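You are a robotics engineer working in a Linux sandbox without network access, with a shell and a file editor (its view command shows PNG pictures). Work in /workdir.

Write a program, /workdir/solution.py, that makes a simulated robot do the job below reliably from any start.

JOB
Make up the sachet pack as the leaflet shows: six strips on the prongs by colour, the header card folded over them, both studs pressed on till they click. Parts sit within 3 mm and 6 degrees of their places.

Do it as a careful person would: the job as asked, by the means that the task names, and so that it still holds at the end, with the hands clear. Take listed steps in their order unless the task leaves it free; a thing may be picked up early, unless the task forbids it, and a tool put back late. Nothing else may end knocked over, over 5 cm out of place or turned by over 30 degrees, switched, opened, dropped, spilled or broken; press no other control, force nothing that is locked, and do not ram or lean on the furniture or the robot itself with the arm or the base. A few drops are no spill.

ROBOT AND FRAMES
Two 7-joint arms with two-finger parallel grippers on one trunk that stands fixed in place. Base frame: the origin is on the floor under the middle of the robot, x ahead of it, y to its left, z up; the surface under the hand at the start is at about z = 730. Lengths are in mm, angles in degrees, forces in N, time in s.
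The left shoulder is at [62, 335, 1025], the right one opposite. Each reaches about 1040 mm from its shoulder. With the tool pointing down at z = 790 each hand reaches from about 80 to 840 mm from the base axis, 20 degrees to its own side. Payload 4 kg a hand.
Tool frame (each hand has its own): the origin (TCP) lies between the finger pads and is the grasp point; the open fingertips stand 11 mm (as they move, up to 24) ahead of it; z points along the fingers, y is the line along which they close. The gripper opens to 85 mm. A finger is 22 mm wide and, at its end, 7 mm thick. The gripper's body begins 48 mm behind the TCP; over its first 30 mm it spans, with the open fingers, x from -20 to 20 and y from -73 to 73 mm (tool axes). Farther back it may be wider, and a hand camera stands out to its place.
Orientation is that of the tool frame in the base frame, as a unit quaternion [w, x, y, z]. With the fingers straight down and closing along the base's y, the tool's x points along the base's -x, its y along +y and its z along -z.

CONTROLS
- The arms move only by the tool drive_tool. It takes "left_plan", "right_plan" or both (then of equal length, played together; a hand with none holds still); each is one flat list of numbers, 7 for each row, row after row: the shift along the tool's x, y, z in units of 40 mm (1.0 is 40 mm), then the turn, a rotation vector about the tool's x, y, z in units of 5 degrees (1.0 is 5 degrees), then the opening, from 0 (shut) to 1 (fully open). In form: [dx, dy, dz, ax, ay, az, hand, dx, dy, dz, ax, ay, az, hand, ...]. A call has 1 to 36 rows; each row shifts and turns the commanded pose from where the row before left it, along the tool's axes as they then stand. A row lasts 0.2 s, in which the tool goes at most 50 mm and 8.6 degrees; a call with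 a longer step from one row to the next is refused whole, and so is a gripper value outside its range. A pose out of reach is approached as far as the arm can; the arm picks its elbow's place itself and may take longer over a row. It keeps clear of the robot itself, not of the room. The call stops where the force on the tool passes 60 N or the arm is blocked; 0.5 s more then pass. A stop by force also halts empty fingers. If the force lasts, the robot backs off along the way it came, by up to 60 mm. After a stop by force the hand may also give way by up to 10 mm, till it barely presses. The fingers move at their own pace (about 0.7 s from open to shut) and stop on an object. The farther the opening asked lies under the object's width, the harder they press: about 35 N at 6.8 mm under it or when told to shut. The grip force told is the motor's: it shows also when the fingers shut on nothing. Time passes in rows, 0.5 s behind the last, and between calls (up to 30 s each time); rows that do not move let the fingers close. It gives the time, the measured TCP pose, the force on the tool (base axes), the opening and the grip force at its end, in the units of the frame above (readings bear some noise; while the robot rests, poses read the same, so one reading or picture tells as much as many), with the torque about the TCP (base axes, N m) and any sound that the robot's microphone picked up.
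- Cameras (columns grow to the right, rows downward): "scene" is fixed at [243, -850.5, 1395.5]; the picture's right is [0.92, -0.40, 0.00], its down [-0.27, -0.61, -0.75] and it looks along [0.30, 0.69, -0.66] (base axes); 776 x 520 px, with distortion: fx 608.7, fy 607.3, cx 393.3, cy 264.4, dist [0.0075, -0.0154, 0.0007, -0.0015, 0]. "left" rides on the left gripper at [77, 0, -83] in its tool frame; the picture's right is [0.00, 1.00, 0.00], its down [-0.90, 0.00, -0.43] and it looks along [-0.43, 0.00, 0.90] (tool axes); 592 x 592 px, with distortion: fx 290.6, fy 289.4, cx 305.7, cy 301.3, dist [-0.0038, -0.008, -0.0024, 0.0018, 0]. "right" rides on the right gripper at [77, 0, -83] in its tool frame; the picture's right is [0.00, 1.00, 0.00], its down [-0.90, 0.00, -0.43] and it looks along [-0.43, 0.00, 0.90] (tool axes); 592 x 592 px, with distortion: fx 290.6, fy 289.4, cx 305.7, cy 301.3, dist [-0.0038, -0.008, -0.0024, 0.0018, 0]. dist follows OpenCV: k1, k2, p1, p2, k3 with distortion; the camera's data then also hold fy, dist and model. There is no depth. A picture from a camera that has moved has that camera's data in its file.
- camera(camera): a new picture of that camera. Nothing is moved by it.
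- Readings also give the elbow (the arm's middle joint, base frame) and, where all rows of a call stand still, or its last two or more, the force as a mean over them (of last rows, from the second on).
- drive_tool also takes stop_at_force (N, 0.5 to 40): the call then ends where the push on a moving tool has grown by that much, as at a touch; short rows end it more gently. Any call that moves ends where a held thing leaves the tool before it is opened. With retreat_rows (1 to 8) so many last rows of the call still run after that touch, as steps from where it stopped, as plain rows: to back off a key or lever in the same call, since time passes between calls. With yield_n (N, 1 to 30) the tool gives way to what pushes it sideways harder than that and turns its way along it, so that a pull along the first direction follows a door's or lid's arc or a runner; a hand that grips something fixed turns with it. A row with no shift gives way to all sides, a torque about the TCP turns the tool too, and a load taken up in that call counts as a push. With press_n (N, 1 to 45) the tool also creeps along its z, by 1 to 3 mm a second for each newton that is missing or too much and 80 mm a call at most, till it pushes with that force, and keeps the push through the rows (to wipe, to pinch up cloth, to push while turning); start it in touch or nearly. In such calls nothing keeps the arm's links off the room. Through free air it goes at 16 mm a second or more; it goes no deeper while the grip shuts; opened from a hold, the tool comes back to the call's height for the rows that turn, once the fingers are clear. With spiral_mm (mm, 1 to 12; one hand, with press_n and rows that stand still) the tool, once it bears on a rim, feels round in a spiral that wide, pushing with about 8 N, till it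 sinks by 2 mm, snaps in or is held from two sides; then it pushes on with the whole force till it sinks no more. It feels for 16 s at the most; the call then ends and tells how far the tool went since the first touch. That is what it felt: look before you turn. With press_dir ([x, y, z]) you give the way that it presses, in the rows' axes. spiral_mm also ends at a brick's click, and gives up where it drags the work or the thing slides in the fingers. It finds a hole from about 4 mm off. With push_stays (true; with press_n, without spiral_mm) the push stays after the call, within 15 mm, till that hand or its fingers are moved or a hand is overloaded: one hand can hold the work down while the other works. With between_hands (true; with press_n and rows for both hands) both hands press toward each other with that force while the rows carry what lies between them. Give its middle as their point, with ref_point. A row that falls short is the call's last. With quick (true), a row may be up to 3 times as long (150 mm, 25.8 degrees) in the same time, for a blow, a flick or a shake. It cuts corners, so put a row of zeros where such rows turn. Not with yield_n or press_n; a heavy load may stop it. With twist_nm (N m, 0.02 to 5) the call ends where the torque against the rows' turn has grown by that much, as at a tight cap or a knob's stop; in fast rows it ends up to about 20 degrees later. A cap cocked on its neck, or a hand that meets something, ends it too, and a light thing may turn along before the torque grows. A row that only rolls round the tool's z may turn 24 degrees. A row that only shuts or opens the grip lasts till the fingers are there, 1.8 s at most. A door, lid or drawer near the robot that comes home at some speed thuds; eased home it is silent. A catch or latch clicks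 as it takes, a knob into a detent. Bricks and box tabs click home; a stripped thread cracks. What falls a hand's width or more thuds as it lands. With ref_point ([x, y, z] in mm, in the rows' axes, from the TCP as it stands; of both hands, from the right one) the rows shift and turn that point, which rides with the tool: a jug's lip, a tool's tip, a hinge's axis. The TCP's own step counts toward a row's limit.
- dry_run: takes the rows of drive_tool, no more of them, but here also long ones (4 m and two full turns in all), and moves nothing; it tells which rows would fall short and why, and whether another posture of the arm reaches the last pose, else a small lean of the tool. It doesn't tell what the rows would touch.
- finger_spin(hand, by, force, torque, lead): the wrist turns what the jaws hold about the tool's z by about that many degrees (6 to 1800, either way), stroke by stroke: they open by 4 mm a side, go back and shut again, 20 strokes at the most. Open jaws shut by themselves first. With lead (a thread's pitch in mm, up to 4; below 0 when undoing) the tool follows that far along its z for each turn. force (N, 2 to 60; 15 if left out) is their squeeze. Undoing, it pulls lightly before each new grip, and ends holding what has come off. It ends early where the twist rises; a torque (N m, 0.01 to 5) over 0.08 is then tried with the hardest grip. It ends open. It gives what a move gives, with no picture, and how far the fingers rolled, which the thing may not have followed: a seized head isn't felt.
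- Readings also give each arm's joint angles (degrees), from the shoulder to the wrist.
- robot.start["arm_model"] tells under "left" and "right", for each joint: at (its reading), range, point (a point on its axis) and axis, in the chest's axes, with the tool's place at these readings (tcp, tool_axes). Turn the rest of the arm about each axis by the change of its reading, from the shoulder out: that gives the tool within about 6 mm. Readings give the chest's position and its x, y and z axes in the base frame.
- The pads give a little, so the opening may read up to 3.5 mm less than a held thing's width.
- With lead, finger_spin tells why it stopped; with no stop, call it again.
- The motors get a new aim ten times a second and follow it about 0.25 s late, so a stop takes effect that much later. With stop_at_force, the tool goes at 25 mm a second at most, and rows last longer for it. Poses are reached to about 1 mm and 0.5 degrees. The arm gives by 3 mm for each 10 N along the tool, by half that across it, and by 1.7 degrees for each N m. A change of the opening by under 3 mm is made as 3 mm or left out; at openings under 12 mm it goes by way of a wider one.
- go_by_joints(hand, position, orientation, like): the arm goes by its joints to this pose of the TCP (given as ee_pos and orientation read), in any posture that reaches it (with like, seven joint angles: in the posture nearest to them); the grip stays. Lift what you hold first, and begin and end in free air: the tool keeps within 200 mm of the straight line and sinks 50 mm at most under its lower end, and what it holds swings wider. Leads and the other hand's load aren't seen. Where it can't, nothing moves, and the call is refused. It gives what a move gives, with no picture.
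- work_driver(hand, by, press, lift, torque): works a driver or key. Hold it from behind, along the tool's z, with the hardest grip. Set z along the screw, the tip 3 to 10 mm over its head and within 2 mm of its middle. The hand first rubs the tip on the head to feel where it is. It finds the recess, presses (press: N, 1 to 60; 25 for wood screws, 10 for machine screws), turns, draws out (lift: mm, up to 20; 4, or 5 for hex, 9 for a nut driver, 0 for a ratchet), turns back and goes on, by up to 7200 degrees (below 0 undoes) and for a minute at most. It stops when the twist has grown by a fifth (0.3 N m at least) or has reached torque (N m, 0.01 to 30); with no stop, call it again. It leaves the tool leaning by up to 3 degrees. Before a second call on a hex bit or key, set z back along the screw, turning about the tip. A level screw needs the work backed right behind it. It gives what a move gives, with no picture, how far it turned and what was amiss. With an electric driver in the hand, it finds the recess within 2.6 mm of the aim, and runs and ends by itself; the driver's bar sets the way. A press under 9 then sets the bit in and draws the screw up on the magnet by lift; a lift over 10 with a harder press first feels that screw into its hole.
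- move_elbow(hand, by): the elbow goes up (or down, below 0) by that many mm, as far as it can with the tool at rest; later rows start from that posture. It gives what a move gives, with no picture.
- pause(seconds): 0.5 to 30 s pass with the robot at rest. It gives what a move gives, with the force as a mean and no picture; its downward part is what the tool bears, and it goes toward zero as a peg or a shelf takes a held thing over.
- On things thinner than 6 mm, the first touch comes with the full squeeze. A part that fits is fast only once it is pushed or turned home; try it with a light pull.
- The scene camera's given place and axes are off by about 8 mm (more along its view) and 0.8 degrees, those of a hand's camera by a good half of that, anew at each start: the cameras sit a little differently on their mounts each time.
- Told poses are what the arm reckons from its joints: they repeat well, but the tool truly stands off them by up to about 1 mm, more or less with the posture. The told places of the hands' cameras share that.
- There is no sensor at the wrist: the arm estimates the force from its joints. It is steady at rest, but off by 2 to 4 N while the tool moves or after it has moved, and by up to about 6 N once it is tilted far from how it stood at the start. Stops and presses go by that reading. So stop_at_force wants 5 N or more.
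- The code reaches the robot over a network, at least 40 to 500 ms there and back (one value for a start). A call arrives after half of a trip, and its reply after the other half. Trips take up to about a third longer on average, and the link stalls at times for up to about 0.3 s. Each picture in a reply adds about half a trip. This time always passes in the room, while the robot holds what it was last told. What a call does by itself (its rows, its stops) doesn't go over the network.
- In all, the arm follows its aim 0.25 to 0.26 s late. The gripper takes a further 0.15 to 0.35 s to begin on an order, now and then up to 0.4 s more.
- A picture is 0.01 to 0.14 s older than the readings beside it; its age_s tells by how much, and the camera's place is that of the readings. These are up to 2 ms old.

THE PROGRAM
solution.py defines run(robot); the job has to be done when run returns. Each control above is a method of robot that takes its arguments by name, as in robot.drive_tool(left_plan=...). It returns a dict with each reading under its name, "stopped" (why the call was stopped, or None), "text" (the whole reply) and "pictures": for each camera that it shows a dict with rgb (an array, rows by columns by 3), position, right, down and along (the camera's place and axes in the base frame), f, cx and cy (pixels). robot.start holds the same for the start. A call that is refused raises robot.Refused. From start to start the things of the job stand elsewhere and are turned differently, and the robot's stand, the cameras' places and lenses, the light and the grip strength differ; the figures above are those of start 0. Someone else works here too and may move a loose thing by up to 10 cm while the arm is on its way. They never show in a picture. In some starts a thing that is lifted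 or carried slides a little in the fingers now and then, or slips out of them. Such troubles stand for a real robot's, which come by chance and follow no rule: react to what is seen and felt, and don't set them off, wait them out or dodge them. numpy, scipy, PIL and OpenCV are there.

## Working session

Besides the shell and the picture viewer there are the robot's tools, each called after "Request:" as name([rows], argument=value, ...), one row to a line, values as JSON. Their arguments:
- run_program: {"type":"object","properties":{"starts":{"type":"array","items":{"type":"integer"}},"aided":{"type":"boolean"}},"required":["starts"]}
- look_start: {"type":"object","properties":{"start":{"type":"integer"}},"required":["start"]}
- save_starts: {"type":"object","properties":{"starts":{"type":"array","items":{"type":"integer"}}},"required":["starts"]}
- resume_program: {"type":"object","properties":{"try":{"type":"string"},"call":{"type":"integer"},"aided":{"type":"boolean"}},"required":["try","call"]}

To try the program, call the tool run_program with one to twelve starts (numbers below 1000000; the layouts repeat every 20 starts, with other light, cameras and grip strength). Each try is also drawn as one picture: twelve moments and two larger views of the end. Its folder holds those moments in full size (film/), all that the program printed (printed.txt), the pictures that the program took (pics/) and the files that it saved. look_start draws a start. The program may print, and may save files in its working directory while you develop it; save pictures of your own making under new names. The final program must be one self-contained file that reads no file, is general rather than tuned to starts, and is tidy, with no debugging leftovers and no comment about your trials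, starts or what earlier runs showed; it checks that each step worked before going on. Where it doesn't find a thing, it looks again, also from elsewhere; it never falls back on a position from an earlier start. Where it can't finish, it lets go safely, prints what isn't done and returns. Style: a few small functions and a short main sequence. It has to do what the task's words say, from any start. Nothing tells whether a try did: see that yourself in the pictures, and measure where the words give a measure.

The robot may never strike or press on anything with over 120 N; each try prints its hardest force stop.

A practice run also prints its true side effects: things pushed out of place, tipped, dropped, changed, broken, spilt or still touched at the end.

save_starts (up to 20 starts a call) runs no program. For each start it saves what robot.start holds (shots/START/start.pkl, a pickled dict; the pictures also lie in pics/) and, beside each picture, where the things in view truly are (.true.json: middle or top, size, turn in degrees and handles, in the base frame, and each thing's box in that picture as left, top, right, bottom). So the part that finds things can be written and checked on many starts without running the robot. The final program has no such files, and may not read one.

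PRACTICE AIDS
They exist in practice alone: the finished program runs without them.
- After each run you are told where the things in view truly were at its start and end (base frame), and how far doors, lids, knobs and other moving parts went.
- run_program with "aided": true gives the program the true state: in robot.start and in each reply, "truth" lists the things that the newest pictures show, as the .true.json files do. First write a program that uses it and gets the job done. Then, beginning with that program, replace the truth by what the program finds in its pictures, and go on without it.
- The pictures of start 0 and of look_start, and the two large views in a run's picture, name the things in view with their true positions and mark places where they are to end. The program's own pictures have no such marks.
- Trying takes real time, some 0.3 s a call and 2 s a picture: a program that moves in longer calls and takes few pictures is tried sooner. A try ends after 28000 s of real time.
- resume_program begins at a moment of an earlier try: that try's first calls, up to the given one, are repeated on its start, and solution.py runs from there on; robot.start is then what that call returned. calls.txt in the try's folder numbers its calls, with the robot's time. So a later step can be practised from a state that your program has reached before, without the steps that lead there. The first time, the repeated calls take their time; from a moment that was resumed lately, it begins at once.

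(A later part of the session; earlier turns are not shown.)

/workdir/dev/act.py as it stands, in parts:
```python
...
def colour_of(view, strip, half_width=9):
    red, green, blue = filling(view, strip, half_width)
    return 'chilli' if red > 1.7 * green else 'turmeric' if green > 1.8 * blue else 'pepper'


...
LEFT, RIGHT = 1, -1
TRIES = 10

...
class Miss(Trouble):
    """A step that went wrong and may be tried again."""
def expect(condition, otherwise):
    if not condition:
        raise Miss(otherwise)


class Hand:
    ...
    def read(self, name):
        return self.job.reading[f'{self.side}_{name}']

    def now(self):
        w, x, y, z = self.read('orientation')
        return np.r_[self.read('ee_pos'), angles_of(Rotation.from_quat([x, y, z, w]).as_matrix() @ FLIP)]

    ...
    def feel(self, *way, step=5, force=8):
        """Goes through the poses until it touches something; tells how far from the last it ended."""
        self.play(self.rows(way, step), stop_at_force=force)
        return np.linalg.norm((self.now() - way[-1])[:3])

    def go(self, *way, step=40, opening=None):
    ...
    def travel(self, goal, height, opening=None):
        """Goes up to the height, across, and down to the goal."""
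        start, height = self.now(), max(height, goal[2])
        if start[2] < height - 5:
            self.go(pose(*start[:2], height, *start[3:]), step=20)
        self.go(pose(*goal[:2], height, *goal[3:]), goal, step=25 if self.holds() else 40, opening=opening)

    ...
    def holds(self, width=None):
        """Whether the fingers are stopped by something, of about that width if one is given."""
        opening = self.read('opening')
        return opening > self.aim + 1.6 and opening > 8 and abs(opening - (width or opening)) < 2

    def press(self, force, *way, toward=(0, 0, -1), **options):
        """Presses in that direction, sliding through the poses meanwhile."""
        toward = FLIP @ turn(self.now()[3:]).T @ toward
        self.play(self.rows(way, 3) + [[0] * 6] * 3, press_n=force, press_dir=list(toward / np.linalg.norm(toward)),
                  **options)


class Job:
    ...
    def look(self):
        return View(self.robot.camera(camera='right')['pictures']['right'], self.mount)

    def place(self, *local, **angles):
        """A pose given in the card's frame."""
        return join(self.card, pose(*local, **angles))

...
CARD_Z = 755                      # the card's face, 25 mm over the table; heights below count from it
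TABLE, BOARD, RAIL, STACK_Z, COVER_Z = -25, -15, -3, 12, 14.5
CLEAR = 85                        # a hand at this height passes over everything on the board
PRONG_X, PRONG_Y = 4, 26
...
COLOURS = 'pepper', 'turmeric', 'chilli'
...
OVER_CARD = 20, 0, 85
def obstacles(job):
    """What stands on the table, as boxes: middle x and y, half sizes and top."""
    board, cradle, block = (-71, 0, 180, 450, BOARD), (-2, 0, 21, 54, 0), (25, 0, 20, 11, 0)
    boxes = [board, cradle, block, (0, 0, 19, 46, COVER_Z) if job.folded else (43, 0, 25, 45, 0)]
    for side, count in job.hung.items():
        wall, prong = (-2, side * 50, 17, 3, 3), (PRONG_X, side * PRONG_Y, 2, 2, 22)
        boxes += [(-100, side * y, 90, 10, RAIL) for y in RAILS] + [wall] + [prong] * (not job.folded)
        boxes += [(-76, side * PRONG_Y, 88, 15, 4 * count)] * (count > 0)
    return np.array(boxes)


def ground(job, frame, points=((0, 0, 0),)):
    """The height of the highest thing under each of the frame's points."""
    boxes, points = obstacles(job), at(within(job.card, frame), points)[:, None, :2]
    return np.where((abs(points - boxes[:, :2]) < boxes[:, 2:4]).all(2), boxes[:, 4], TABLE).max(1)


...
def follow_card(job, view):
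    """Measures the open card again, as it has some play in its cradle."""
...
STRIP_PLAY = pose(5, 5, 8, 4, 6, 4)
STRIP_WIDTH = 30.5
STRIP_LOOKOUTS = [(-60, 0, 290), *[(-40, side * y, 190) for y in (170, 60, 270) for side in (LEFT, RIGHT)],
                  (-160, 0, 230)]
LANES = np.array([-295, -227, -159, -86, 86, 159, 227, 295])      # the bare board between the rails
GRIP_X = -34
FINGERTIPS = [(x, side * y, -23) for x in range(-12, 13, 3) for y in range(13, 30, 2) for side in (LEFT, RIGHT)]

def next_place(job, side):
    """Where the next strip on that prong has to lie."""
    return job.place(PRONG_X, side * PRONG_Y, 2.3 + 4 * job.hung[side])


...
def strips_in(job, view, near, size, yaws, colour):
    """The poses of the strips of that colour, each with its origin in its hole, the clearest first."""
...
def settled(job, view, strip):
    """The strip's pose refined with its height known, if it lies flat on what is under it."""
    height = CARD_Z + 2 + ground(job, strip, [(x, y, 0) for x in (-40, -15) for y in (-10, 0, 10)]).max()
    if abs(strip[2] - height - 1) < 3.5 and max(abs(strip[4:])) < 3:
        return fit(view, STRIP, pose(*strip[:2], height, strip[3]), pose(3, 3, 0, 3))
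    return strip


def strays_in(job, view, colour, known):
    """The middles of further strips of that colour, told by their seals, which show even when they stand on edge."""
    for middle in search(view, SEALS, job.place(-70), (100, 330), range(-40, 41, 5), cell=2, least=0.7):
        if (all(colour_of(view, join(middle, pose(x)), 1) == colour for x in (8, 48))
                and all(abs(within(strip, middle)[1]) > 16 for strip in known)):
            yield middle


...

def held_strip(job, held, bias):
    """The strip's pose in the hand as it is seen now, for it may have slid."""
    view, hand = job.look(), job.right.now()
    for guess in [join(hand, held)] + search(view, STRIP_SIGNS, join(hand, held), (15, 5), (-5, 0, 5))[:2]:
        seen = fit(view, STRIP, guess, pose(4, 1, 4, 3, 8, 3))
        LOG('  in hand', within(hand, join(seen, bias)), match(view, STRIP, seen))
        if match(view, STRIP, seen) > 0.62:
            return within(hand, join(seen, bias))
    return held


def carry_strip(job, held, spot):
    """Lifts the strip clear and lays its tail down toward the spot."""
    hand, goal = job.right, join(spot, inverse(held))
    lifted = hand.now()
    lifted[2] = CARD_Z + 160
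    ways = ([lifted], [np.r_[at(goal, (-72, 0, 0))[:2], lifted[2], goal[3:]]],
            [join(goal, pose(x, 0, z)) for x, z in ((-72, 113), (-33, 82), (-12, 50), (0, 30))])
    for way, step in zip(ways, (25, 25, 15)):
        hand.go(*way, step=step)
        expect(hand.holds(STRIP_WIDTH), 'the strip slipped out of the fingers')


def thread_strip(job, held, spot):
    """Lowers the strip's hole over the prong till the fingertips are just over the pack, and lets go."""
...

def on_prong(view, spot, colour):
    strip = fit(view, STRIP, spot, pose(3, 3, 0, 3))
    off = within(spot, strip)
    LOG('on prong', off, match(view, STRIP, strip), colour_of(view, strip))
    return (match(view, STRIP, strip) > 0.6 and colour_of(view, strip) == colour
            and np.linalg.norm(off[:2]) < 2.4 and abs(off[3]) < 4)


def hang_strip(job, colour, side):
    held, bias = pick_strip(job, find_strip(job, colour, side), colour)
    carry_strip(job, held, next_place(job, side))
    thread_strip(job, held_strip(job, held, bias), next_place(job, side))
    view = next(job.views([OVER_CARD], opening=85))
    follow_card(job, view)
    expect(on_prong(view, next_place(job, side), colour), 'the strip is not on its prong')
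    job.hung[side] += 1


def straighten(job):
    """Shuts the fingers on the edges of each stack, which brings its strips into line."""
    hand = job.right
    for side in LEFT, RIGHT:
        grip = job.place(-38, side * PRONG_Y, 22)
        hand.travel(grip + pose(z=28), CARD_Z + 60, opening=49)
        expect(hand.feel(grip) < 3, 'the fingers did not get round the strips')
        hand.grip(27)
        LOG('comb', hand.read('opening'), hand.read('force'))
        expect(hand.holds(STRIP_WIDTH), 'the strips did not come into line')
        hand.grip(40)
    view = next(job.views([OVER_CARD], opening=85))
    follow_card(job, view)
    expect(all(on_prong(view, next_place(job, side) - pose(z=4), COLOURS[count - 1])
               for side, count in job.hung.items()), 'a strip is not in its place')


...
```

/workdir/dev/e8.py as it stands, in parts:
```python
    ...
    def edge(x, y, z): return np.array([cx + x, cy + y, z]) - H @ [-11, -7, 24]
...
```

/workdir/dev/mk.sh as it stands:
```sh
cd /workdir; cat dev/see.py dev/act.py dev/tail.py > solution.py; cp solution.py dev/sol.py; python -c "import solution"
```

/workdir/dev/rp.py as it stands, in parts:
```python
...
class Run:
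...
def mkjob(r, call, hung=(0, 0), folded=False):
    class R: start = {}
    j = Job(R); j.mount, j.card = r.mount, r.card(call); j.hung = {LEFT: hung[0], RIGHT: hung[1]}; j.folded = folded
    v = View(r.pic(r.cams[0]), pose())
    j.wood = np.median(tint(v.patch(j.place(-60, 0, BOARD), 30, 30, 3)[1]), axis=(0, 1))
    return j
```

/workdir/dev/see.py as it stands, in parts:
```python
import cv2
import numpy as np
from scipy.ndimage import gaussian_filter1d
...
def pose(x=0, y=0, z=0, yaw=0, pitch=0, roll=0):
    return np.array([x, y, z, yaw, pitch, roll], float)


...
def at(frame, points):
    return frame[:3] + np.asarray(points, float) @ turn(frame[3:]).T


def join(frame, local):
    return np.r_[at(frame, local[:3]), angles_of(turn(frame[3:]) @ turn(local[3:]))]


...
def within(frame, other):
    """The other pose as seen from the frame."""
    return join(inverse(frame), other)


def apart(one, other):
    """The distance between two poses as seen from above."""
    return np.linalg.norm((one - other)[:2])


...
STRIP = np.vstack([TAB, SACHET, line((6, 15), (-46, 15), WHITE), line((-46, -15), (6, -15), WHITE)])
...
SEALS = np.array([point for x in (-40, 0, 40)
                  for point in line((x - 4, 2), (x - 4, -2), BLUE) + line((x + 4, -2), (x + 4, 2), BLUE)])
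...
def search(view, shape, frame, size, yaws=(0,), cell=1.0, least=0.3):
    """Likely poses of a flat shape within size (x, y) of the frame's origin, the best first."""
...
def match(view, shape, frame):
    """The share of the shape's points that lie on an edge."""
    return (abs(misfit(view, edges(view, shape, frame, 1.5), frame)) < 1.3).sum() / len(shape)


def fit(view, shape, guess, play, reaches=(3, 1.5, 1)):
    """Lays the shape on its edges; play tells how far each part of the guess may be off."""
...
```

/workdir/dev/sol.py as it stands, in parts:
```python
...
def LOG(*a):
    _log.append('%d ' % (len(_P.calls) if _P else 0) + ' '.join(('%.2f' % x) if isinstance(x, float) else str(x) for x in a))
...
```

```bash
cd /workdir; python - <<'E'
s=open('dev/act.py').read()
a=s.index('def strays_in('); b=s.index('def held_strip(')
s=s[:a]+'''def find_stray(job, views, colour, known):
    """The middle of one more strip of that colour, or None. It is told by its seals, which also show on edge."""
    middles = [middle for view in views
               for middle in search(view, SEALS, job.place(-70), (100, 330), range(-40, 41, 5), cell=2, least=0.7)
               if all(colour_of(view, join(middle, pose(x)), 1) == colour for x in (8, 48))
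               and all(abs(within(strip, middle)[1]) > 16 for strip in known)]
    sightings = [sum(apart(middle, other) < 15 for other in middles) for middle in middles]
    return middles[np.argmax(sightings)] if max(sightings, default=0) > 1 else None


def tip_over(job, middle):
    """Pinches a strip that stands on edge, and lays it down beside the pack."""
    hand, side = job.right, np.sign(within(job.card, middle)[1])
    grip = middle + pose(z=max(*ground(job, middle, FINGERTIPS), RAIL + 4) + 25)
    hand.travel(grip + pose(z=30), CARD_Z + CLEAR, opening=44)
    hand.feel(grip)
    hand.grip(1.5)
    LOG('stray', within(job.card, middle), within(job.card, hand.now())[2], hand.read('opening'))
    goal = join(job.place(-105, 74 * side, 2, roll=-45 * side), pose(z=27))
    hand.travel(goal + pose(z=25), CARD_Z + 75)
    hand.feel(goal)
    hand.grip(20)
    hand.go(join(hand.now(), pose(z=40)), step=10)


def find_strip(job, colour, side):
    """The loose strip of that colour that lies best for the prong on that side."""
    hung, strips, views = [next_place(job, LEFT)] * (side == RIGHT), [], []
    for view in job.views(STRIP_LOOKOUTS):
        views.append(view)
        for strip in strips_in(job, view, job.place(-70, 0, -4), (190, 430), range(0, 360, 5), colour):
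            if all(apart(strip, other) > 15 for other in hung + strips):
                strips.append(strip)
        if len(hung + strips) >= 2:
            break
    else:
        stray = find_stray(job, views, colour, hung + strips)
        if stray is not None:
            tip_over(job, stray)
            raise Miss(f'a {colour} strip does not lie flat')
    expect(strips, f'a {colour} strip was not found')
    return min(strips, key=lambda strip: abs(within(job.card, strip)[1] - 130 * side))


def strip_grip(job, strip):
    """The grip on the strip's first sachet that gets the most of both edges between the fingertips, or None."""
    best, most = None, 2
    for x, lean in product((-34, -28, -22, -16), (1, 0.5, 0)):
        grip = join(np.r_[at(strip, (x, 0, 0)), strip[3], strip[4:] * lean], pose(z=16))
        grip[2] += max(0, *(CARD_Z + 1 + ground(job, grip, FINGERTIPS) - at(grip, FINGERTIPS)[:, 2]))
        depth = 23 + at(within(grip, strip), [(x, 15, 2), (x, -15, 2)])[:, 2].min()
        if depth > most:
            best, most = grip, depth + 1 if depth < 5 else np.inf
    return best


def approach_strip(job, strip, colour):
    """Brings the open fingers round the strip's first sachet. Gives the strip's pose and whether they got there."""
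    hand = job.right
    hand.travel(join(pose(*strip[:4]), pose(-10, 0, 86)), CARD_Z + CLEAR, opening=42)
    for lift, size in (18, 25), (0, 8):
        view = job.look()
        found = strips_in(job, view, strip, (size, size), range(-20, 21, 5), colour)
        expect(found, 'the strip is no longer where it was')
        strip = settled(job, view, found[0])
        grip = strip_grip(job, strip)
        LOG('strip', within(job.card, strip), match(view, STRIP, strip), None if grip is None else within(strip, grip))
        if grip is None or hand.feel(join(grip, pose(z=lift)), step=8) > 3.5:
            return strip, False
    if job.reading['stopped']:
        hand.go(hand.now() + pose(z=1), step=2)
    return strip, True


def way_out(strip):
    """The poses through which a hemmed-in strip can slide to a freer place, all in the card's frame."""
    x, y, _, yaw = strip[:4]
    if abs(y) > 40:
        lane, yaw = LANES[abs(LANES - y).argmin()], yaw - np.clip(yaw, -15, 15)
        return [pose(x, lane, 0, yaw), pose(48 if abs(x - 48) > 8 else 70, lane, 0, yaw)]
    would_pull_card = np.hypot(x - PRONG_X, abs(y) - PRONG_Y) < 7
    would_sink_between_rails = abs(y) < 12 and x < 25
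    return [] if would_pull_card or would_sink_between_rails else [join(pose(x, y, 0, yaw), pose(-25))]


def drag_strip(job, strip, way):
    """Slides the strip through these poses with a fingertip on its second sachet."""
    hand, start = job.right, join(pose(*strip[:2], CARD_Z, strip[3]), pose(-68))
    hand.travel(start + pose(z=60), CARD_Z + 60)
    hand.grip(0)
    hand.feel(start + pose(z=BOARD + 24), step=4, force=5)
    height = hand.now()[2] - CARD_Z
    LOG('drag', within(job.card, strip), height, way[-1])
    hand.press(7, *[join(job.place(*spot), pose(-68, 0, height)) for spot in way])


def pick_strip(job, strip, colour):
    """Takes the strip by the edges of its first sachet. Gives its pose in the hand and the camera's bias."""
    hand = job.right
    strip, round_it = approach_strip(job, strip, colour)
    if round_it:
        hand.grip(32)
        hand.grip(27)
        view = job.look()
        seen = fit(view, STRIP, strip, STRIP_PLAY)
        LOG('gripped', hand.read('opening'), match(view, STRIP, seen))
        if hand.holds(STRIP_WIDTH) and match(view, STRIP, seen) > 0.5:
            strip = settled(job, view, seen)
            LOG('held', within(hand.now(), strip), within(seen, strip))
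            return within(hand.now(), strip), within(seen, strip)
        hand.grip(38)
    way = way_out(within(job.card, strip))
    if way:
        drag_strip(job, strip, way)
    raise Miss('the fingers did not get the strip')


'''+s[b:]
a=s.index('def on_prong('); b=s.index('def straighten(')
s=s[:a]+'''def look_at_prongs(job):
    view = next(job.views([OVER_CARD], opening=85))
    follow_card(job, view)
    return view


def on_prong(view, spot, colour, askew):
    strip = fit(view, STRIP, spot, pose(3, 3, 0, 3), (5, 3, 1.5, 1))
    off = within(spot, strip)
    LOG('on prong', off, match(view, STRIP, strip), colour_of(view, strip))
    return (match(view, STRIP, strip) > 0.6 and colour_of(view, strip) == colour
            and np.linalg.norm(off[:2]) < 2.4 and abs(off[3]) < askew)


def hang_strip(job, colour, side):
    strip = find_strip(job, colour, side)
    if apart(strip, next_place(job, side)) > 8 or not on_prong(look_at_prongs(job), next_place(job, side), colour, 7):
        held, bias = pick_strip(job, strip, colour)
        carry_strip(job, held, next_place(job, side))
        thread_strip(job, held_strip(job, held, bias), next_place(job, side))
        expect(on_prong(look_at_prongs(job), next_place(job, side), colour, 7), 'the strip is not on its prong')
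    job.hung[side] += 1


'''+s[b:]
s=s.replace('''    view = next(job.views([OVER_CARD], opening=85))
    follow_card(job, view)
    expect(all(on_prong(view, next_place(job, side) - pose(z=4), COLOURS[count - 1])
''','''    view = look_at_prongs(job)
    expect(all(on_prong(view, next_place(job, side) - pose(z=4), COLOURS[count - 1], 3)
''')
s=s.replace("GRIP_X = -34\n","").replace("TRIES = 10","TRIES = 15").replace("lifted[2] = CARD_Z + 160","lifted[2] = CARD_Z + 152")
# studs: the whole pack counts as one level
s=s.replace('''        boxes += [(-76, side * PRONG_Y, 88, 15, 4 * count)] * (count > 0)
    return np.array(boxes)''','''        boxes += [(-76, side * PRONG_Y, 88, 15, 4 * count)] * (count > 0)
    return np.array(boxes + [(-76, 0, 96, 46, STACK_Z)] * (job.hung[RIGHT] == 3))''')
open('dev/act.py','w').write(s)
s=open('dev/see.py').read()
s=s.replace("import cv2\n","from itertools import product\n\nimport cv2\n",1)
open('dev/see.py','w').write(s)
E
sh dev/mk.sh; cat > /tmp/a.py <<'E'
import sys; sys.path.insert(0,'/workdir/dev')
from rp import *
for name,call,col,hung in (('019_start2',59,'pepper',(1,0)),('019_start5',36,'pepper',(0,0))):
    r=Run(name); j=mkjob(r,call,hung)
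    for c in [c for c in r.cams if c>call][:32]:
        v=r.view(c)
        f=[p for p in strips_in(j,v,j.place(-70,0,-4),(190,430),range(0,360,5),col)]
        f=[(within(j.card,p),round(match(v,STRIP,p),2)) for p in f if match(v,STRIP,p)<0.9]
        if f: print(name,c,f)
j.hung={LEFT:0,RIGHT:0}
for p in ([0.76,22.91,12.95,-17.47,-8.7,-10.28],[4.26,-0.18,10.14,-0.07,-15.57,-0.57],[-10,0,4,0,-18,0],[5.6,-25.41,2.,0.39,0,0],[24,70,-13,3.8,0,0],[-6.44,-54.13,9.08,9.61,-17.93,-1.05],[27.63,-203.58,-5,13,3,-30],[-6,125,-1,0,0,0],[50,86,-13,0,0,0]):
    s=j.place(*p); g=strip_grip(j,s); print(p,None if g is None else within(s,g))
E
python /tmp/a.py
```

```text
019_start2 66 [(array([ 0.78, 24.79,  8.44,  0.09,  3.38,  1.27]), np.float64(0.8))]
019_start2 68 [(array([ -9.09, -44.11,  15.31,  11.21, -23.9 ,   4.27]), np.float64(0.86)), (array([ 3.52, 24.97,  2.6 , -0.41, -0.96, -2.48]), np.float64(0.84))]
019_start2 70 [(array([ 3.38, 25.  ,  3.26, -0.09, -1.58,  1.29]), np.float64(0.73))]
019_start2 72 [(array([ 2.56, 25.3 ,  4.31, -0.61,  0.92, -1.41]), np.float64(0.86))]
019_start2 74 [(array([ 2.56, 24.97,  4.27,  0.25, -0.74,  1.07]), np.float64(0.77))]
019_start2 77 [(array([ 3.87, 23.81,  1.46, -0.07, -1.44, -2.52]), np.float64(0.78))]
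019_start2 82 [(array([ 7.66, 25.33, -3.59,  0.43,  3.86,  4.62]), np.float64(0.59))]
019_start2 87 [(array([ 1.26, 24.95,  4.72,  0.02,  3.89,  1.77]), np.float64(0.75))]
019_start2 89 [(array([ 3.55, 24.92,  2.14, -0.67, -0.45, -2.47]), np.float64(0.84))]
019_start2 91 [(array([ 3.1 , 25.46,  2.8 , -0.29, -1.76,  1.15]), np.float64(0.73))]
019_start2 93 [(array([ 2.31, 25.23,  5.05, -0.75,  1.34, -0.84]), np.float64(0.84))]
019_start2 95 [(array([ 2.59, 24.89,  4.16,  0.46,  0.54,  0.87]), np.float64(0.75))]
019_start2 97 [(array([ 3.9 , 23.77,  1.82, -0.03, -1.15, -2.1 ]), np.float64(0.79))]
019_start2 102 [(array([ 2.57, 24.55,  3.1 , -0.5 , -0.89,  0.5 ]), np.float64(0.66))]
019_start2 107 [(array([ 1.1 , 24.41,  8.37,  0.1 ,  2.86,  0.89]), np.float64(0.78))]
019_start2 109 [(array([ 4.09, 24.24,  1.29, -0.32, -1.26, -2.64]), np.float64(0.83)), (array([ -9.76, -40.87,  19.36,   8.23, -21.27,   6.89]), np.float64(0.78)), (array([  -6.23, -124.7 ,   -0.65,    0.48,   -1.62,   -1.74]), np.float64(0.62))]
019_start2 111 [(array([ 3.26, 25.13,  2.87,  0.14, -0.66,  0.67]), np.float64(0.77))]
019_start2 116 [(array([-0.28, 24.33, 11.44, -0.12,  3.9 ,  1.17]), np.float64(0.78))]
019_start2 118 [(array([ 3.76, 24.27,  1.16, -0.38, -0.85, -2.7 ]), np.float64(0.85)), (array([ -7.54, -49.64,   8.91,   8.24, -21.26,   4.17]), np.float64(0.72))]
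019_start2 120 [(array([ 3.45, 26.12,  1.51, -0.22, -1.82,  2.2 ]), np.float64(0.74))]
019_start2 122 [(array([ 2.61, 25.32,  3.5 , -0.59,  1.48, -0.97]), np.float64(0.81))]
019_start2 124 [(array([ 2.67, 25.21,  3.56,  0.34,  0.43,  0.79]), np.float64(0.81))]
019_start2 126 [(array([ 4.28, 23.03,  0.83, -0.23, -1.39, -2.75]), np.float64(0.79))]
019_start2 132 [(array([ 3.61, 25.34,  1.83,  0.65, -0.36,  0.98]), np.float64(0.6))]
019_start2 137 [(array([ 0.33, 24.8 ,  8.55,  0.3 ,  3.62,  1.31]), np.float64(0.77))]
019_start2 139 [(array([ 3.45, 24.28,  1.57, -0.52, -1.01, -2.4 ]), np.float64(0.83)), (array([ -8.4 , -47.63,  11.59,   8.05, -21.61,   5.68]), np.float64(0.74))]
019_start2 141 [(array([ 4.01, 26.61,  0.97,  0.04, -1.32,  1.9 ]), np.float64(0.73))]
019_start2 143 [(array([ 2.15, 25.39,  5.66, -0.61,  0.7 ,  0.02]), np.float64(0.82))]
019_start2 145 [(array([ 2.73, 24.76,  3.64,  0.24, -0.06,  1.37]), np.float64(0.77))]
019_start5 47 [(array([ 62.9 , 101.72,   1.77, -29.95, -20.46,  13.14]), np.float64(0.57))]
019_start5 81 [(array([ 3.87, 27.05,  4.72, -0.06, -0.84, -0.75]), np.float64(0.83))]
019_start5 83 [(array([ 4.49, 26.34,  1.98,  0.26, -1.15,  1.3 ]), np.float64(0.77))]
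019_start5 85 [(array([ 3.71, 25.94,  5.06, -0.1 , -0.79, -0.88]), np.float64(0.83))]
019_start5 87 [(array([ 2.83, 24.86,  6.12,  0.18, -0.64, -0.25]), np.float64(0.82))]
019_start5 89 [(array([ 4.35, 26.52,  3.36, -0.19, -0.33, -0.8 ]), np.float64(0.87))]
019_start5 94 [(array([ 5.63, 26.13,  1.34,  0.44,  4.24,  2.43]), np.float64(0.73))]
019_start5 99 [(array([ 3.32, 25.88,  5.63,  0.4 , -0.1 ,  1.27]), np.float64(0.88))]
019_start5 101 [(array([ 5.1 , 25.5 ,  2.22, -0.05, -0.45, -1.67]), np.float64(0.84)), (array([  -4.07, -129.48,   -4.85,   -0.26,   -0.73,   -0.39]), np.float64(0.64))]
019_start5 103 [(array([ 5.82, 28.64,  0.07,  0.78, -0.45,  1.73]), np.float64(0.73))]
019_start5 108 [(array([ 3.91, 25.75,  4.37,  0.3 , -1.68, -0.26]), np.float64(0.83))]
019_start5 110 [(array([ 4.27, 26.68,  4.37, -0.3 , -0.15, -0.76]), np.float64(0.84))]
019_start5 112 [(array([ 4.26, 26.12,  2.46,  0.46, -0.91,  1.04]), np.float64(0.77))]
019_start5 114 [(array([ 3.69, 26.18,  5.19, -0.13, -0.82, -1.77]), np.float64(0.84))]
019_start5 116 [(array([ 3.09, 24.63,  6.14,  0.17, -0.94, -0.3 ]), np.float64(0.82))]
019_start5 118 [(array([ 4.78, 26.68,  3.94,  0.38, -1.12, -0.79]), np.float64(0.85))]
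019_start5 123 [(array([ 5.02, 25.57,  1.44, -0.14,  4.28,  3.02]), np.float64(0.7))]
[0.76, 22.91, 12.95, -17.47, -8.7, -10.28] [-13.51  -2.91  16.02   1.56   8.56  10.4 ]
[4.26, -0.18, 10.14, -0.07, -15.57, -0.57] [-16.69  -0.19  19.04   0.16  15.57   0.59]
[-10, 0, 4, 0, -18, 0] None
[5.6, -25.41, 2.0, 0.39, 0, 0] None
[24, 70, -13, 3.8, 0, 0] None
[-6.44, -54.13, 9.08, 9.61, -17.93, -1.05] [-21.68  -0.36  19.54   0.34  17.93   1.1 ]
[27.63, -203.58, -5, 13, 3, -30] None
[-6, 125, -1, 0, 0, 0] [-34.   0.  16.   0.   0.   0.]
[50, 86, -13, 0, 0, 0] [-34.   0.  22.   0.   0.   0.]
```

```bash
cd /workdir; wc -l dev/see.py dev/act.py dev/tail.py; cat dev/see.py
```

```text
  179 dev/see.py
  791 dev/act.py
   57 dev/tail.py
 1027 total
from itertools import product

import cv2
import numpy as np
from scipy.ndimage import gaussian_filter1d
from scipy.optimize import least_squares
from scipy.spatial.transform import Rotation


# ---------------------------------------------------------------- poses: x, y, z, yaw, pitch, roll

def pose(x=0, y=0, z=0, yaw=0, pitch=0, roll=0):
    return np.array([x, y, z, yaw, pitch, roll], float)


def turn(angles):
    return Rotation.from_euler('ZYX', angles, degrees=True).as_matrix()


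def angles_of(matrix):
    return Rotation.from_matrix(matrix).as_euler('ZYX', degrees=True)


def at(frame, points):
    return frame[:3] + np.asarray(points, float) @ turn(frame[3:]).T


def join(frame, local):
    return np.r_[at(frame, local[:3]), angles_of(turn(frame[3:]) @ turn(local[3:]))]


def inverse(frame):
    back = turn(frame[3:]).T
    return np.r_[-back @ frame[:3], angles_of(back)]


def within(frame, other):
    """The other pose as seen from the frame."""
    return join(inverse(frame), other)


def apart(one, other):
    """The distance between two poses as seen from above."""
    return np.linalg.norm((one - other)[:2])


# ---------------------------------------------------------------- shapes: rows of point, direction, colour mix

GREY = (-3.3, 0, 3.3)
WHITE = (-2.0, 0, 3.0)
BLUE = (0, 0, 1.5)
GREEN = (-2.5, 2.5, 0)
DARK = (-0.5, -0.5, -0.5)


def line(start, end, mix):
    """Edge points from start to end; the colour mix is higher on their left."""
    start, end = np.array(start, float), np.array(end, float)
    length = np.linalg.norm(end - start)
    dx, dy = (end - start) / length
    return [[*point, 0, -dy, dx, 0, *mix] for point in np.linspace(start, end, int(length / 2.5) + 1)]


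def arc(radius, mix, first=0, last=340, z=0):
    """Edge points on a circle; the colour mix is higher inside."""
    angles = np.radians(np.arange(first, last + 1, 20))
    return [[radius * c, radius * s, z, -c, -s, 0, *mix] for c, s in zip(np.cos(angles), np.sin(angles))]


OPEN_CARD = np.array(line((68, -43), (68, 43), GREY) + line((66, 45), (18, 45), GREY)
                     + line((18, -45), (66, -45), GREY) + line((-18, 43), (-18, -43), GREY))
TAB = np.array(line((8, -13), (8, 13), WHITE) + arc(3, np.negative(WHITE)))
SACHET = np.array(line((-12, 9), (-12, -11), BLUE) + line((-44, -9), (-44, 11), BLUE)
                  + line((-42, 12.5), (-16, 12.5), BLUE) + line((-14, -12.5), (-40, -12.5), BLUE))
STRIP = np.vstack([TAB, SACHET, line((6, 15), (-46, 15), WHITE), line((-46, -15), (6, -15), WHITE)])
STRIP_SIGNS = np.array(line((8, -6), (8, 6), WHITE) + arc(3, np.negative(WHITE))[::2] + line((-52, 5), (-52, -5), BLUE)
                       + 2 * line((-12, 5), (-12, -5), BLUE) + 2 * line((-44, -5), (-44, 5), BLUE)
                       + line((-40, 12.5), (-20, 12.5), BLUE) + line((-20, -12.5), (-40, -12.5), BLUE))
SEALS = np.array([point for x in (-40, 0, 40)
                  for point in line((x - 4, 2), (x - 4, -2), BLUE) + line((x + 4, -2), (x + 4, 2), BLUE)])
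CARD_BACK = np.array(line((-18, 7.5), (-18, -7.5), GREY))
STUD = np.array(arc(7.2, GREY))
HELD_STUD = np.array(arc(7.2, DARK, -50, 50) + arc(7.2, np.negative(GREEN), 130, 230, z=-10))
COVER = np.array(line((-18, 43), (-18, -43), GREEN) + line((-16, -45), (16, -45), GREEN)
                 + line((16, 45), (-16, 45), GREEN))


class View:
    """A picture of a hand's camera; mount corrects the camera's told place and axes."""

    def __init__(self, picture, mount):
        self.picture, self.mount = picture, mount
        self.rgb = cv2.GaussianBlur(picture['rgb'].astype(np.float32), (0, 0), 0.6)
        self.axes = np.array([picture[name] for name in ('right', 'down', 'along')], float)

    def pixels(self, points, mount=None):
        picture, mount = self.picture, self.mount if mount is None else mount
        local = ((points - picture['position']) @ self.axes.T - mount[:3]) @ turn(mount[3:])
        x, y = np.clip(np.moveaxis(local[..., :2] / np.maximum(local[..., 2:], 1), -1, 0), -1.5, 1.5)
        k1, k2, p1, p2, k3 = picture['dist']
        r2 = x * x + y * y
        gain = 1 + r2 * (k1 + r2 * (k2 + r2 * k3))
        u = x * gain + 2 * p1 * x * y + p2 * (r2 + 2 * x * x)
        v = y * gain + 2 * p2 * x * y + p1 * (r2 + 2 * y * y)
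        return np.stack([picture['f'] * u + picture['cx'], picture['fy'] * v + picture['cy']], -1)

    def clear_of_fingers(self, points):
        return self.pixels(points)[..., 1] < self.picture['cy'] + 0.1 * self.picture['fy']

    def colours(self, points):
        """The colours seen at a two-dimensional array of points."""
        return cv2.remap(self.rgb, self.pixels(points).astype(np.float32), None, cv2.INTER_LINEAR) + 8

    def patch(self, frame, half_x, half_y, cell):
        """A grid of points round the frame's origin, and their colours."""
        x, y = np.mgrid[-half_x:half_x + 1, -half_y:half_y + 1] * cell
        points = at(frame, np.dstack([x, y, 0 * x]))
        return points, self.colours(points)


def search(view, shape, frame, size, yaws=(0,), cell=1.0, least=0.3):
    """Likely poses of a flat shape within size (x, y) of the frame's origin, the best first."""
    margin = int(np.linalg.norm(shape[:, :2], axis=1).max() / cell) + 3
    points, colours = view.patch(frame, int(size[0] / cell) + margin, int(size[1] / cell) + margin, cell)
    colours /= cv2.blur(colours.mean(2), (7, 7))[..., None]
    maps = {tuple(mix): colours @ np.float32(mix) for mix in np.unique(shape[:, 6:], axis=0)}
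    points = points[margin:-margin, margin:-margin]
    rows, columns = points.shape[:2]
    best, best_yaw = np.zeros((2, rows, columns), np.float32)
    for yaw in yaws:
        score = np.zeros_like(best)
        ends = [np.rint(at(pose(margin, margin, 0, yaw), shape[:, :3] / cell + side * shape[:, 3:6])).astype(int)
                for side in (1.25, -1.25)]
        for (i, j, _), (k, l, _), mix in zip(*ends, shape[:, 6:]):
            image = maps[tuple(mix)]
            score += np.clip(image[i:i + rows, j:j + columns] - image[k:k + rows, l:l + columns], -0.4, 0.4)
        score /= 0.4 * len(shape)
        best_yaw[score > best] = yaw
        best = np.maximum(best, score)
    best = cv2.GaussianBlur(best, (0, 0), 0.7)
    peaks = np.argwhere((best > least) & (best == cv2.dilate(best, np.ones((15, 15)))))
    peaks = sorted(map(tuple, peaks), key=lambda peak: -best[peak])
    return [pose(*points[peak], frame[3] + best_yaw[peak], *frame[4:]) for peak in peaks]


def edges(view, shape, frame, reach):
    """The shape's points that have an edge within reach, that edge's pixel and the direction across it."""
    axes = turn(frame[3:])
    points, rises = at(frame, shape[:, :3]), shape[:, 3:6] @ axes.T
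    steps = np.arange(-reach - 1, reach + 1.01, 0.05)
    colours = view.colours(points[:, None] + steps[:, None] * rises[:, None])
    profile = (colours * shape[:, None, 6:]).sum(2) / colours.mean((1, 2))[:, None]
    slope = gaussian_filter1d(profile, 7, axis=1, order=1)[:, 20:-20] / 0.05
    best = slope.argmax(1)
    seen = (slope.max(1) > 0.1) & (best > 0) & (best < slope.shape[1] - 1)
    found = points + steps[best + 20, None] * rises
    along = view.pixels(found + np.cross(rises, axes[:, 2])) - view.pixels(found)
    across = along[:, ::-1] * [1, -1] / (np.linalg.norm(along, axis=1, keepdims=True) + 1e-9)
    return shape[seen, :3], view.pixels(found)[seen], across[seen]


def misfit(view, seen, frame):
    points, pixels, across = seen
    return ((view.pixels(at(frame, points)) - pixels) * across).sum(1)


def match(view, shape, frame):
    """The share of the shape's points that lie on an edge."""
    return (abs(misfit(view, edges(view, shape, frame, 1.5), frame)) < 1.3).sum() / len(shape)


def fit(view, shape, guess, play, reaches=(3, 1.5, 1)):
    """Lays the shape on its edges; play tells how far each part of the guess may be off."""
    change = np.zeros(6)
    for reach in reaches:
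        seen = edges(view, shape, guess + change * play, reach)
        change = least_squares(lambda c: np.r_[misfit(view, seen, guess + c * play), 0.5 * c], change,
                               loss='cauchy', f_scale=0.5 * reach).x
    return guess + change * play
```

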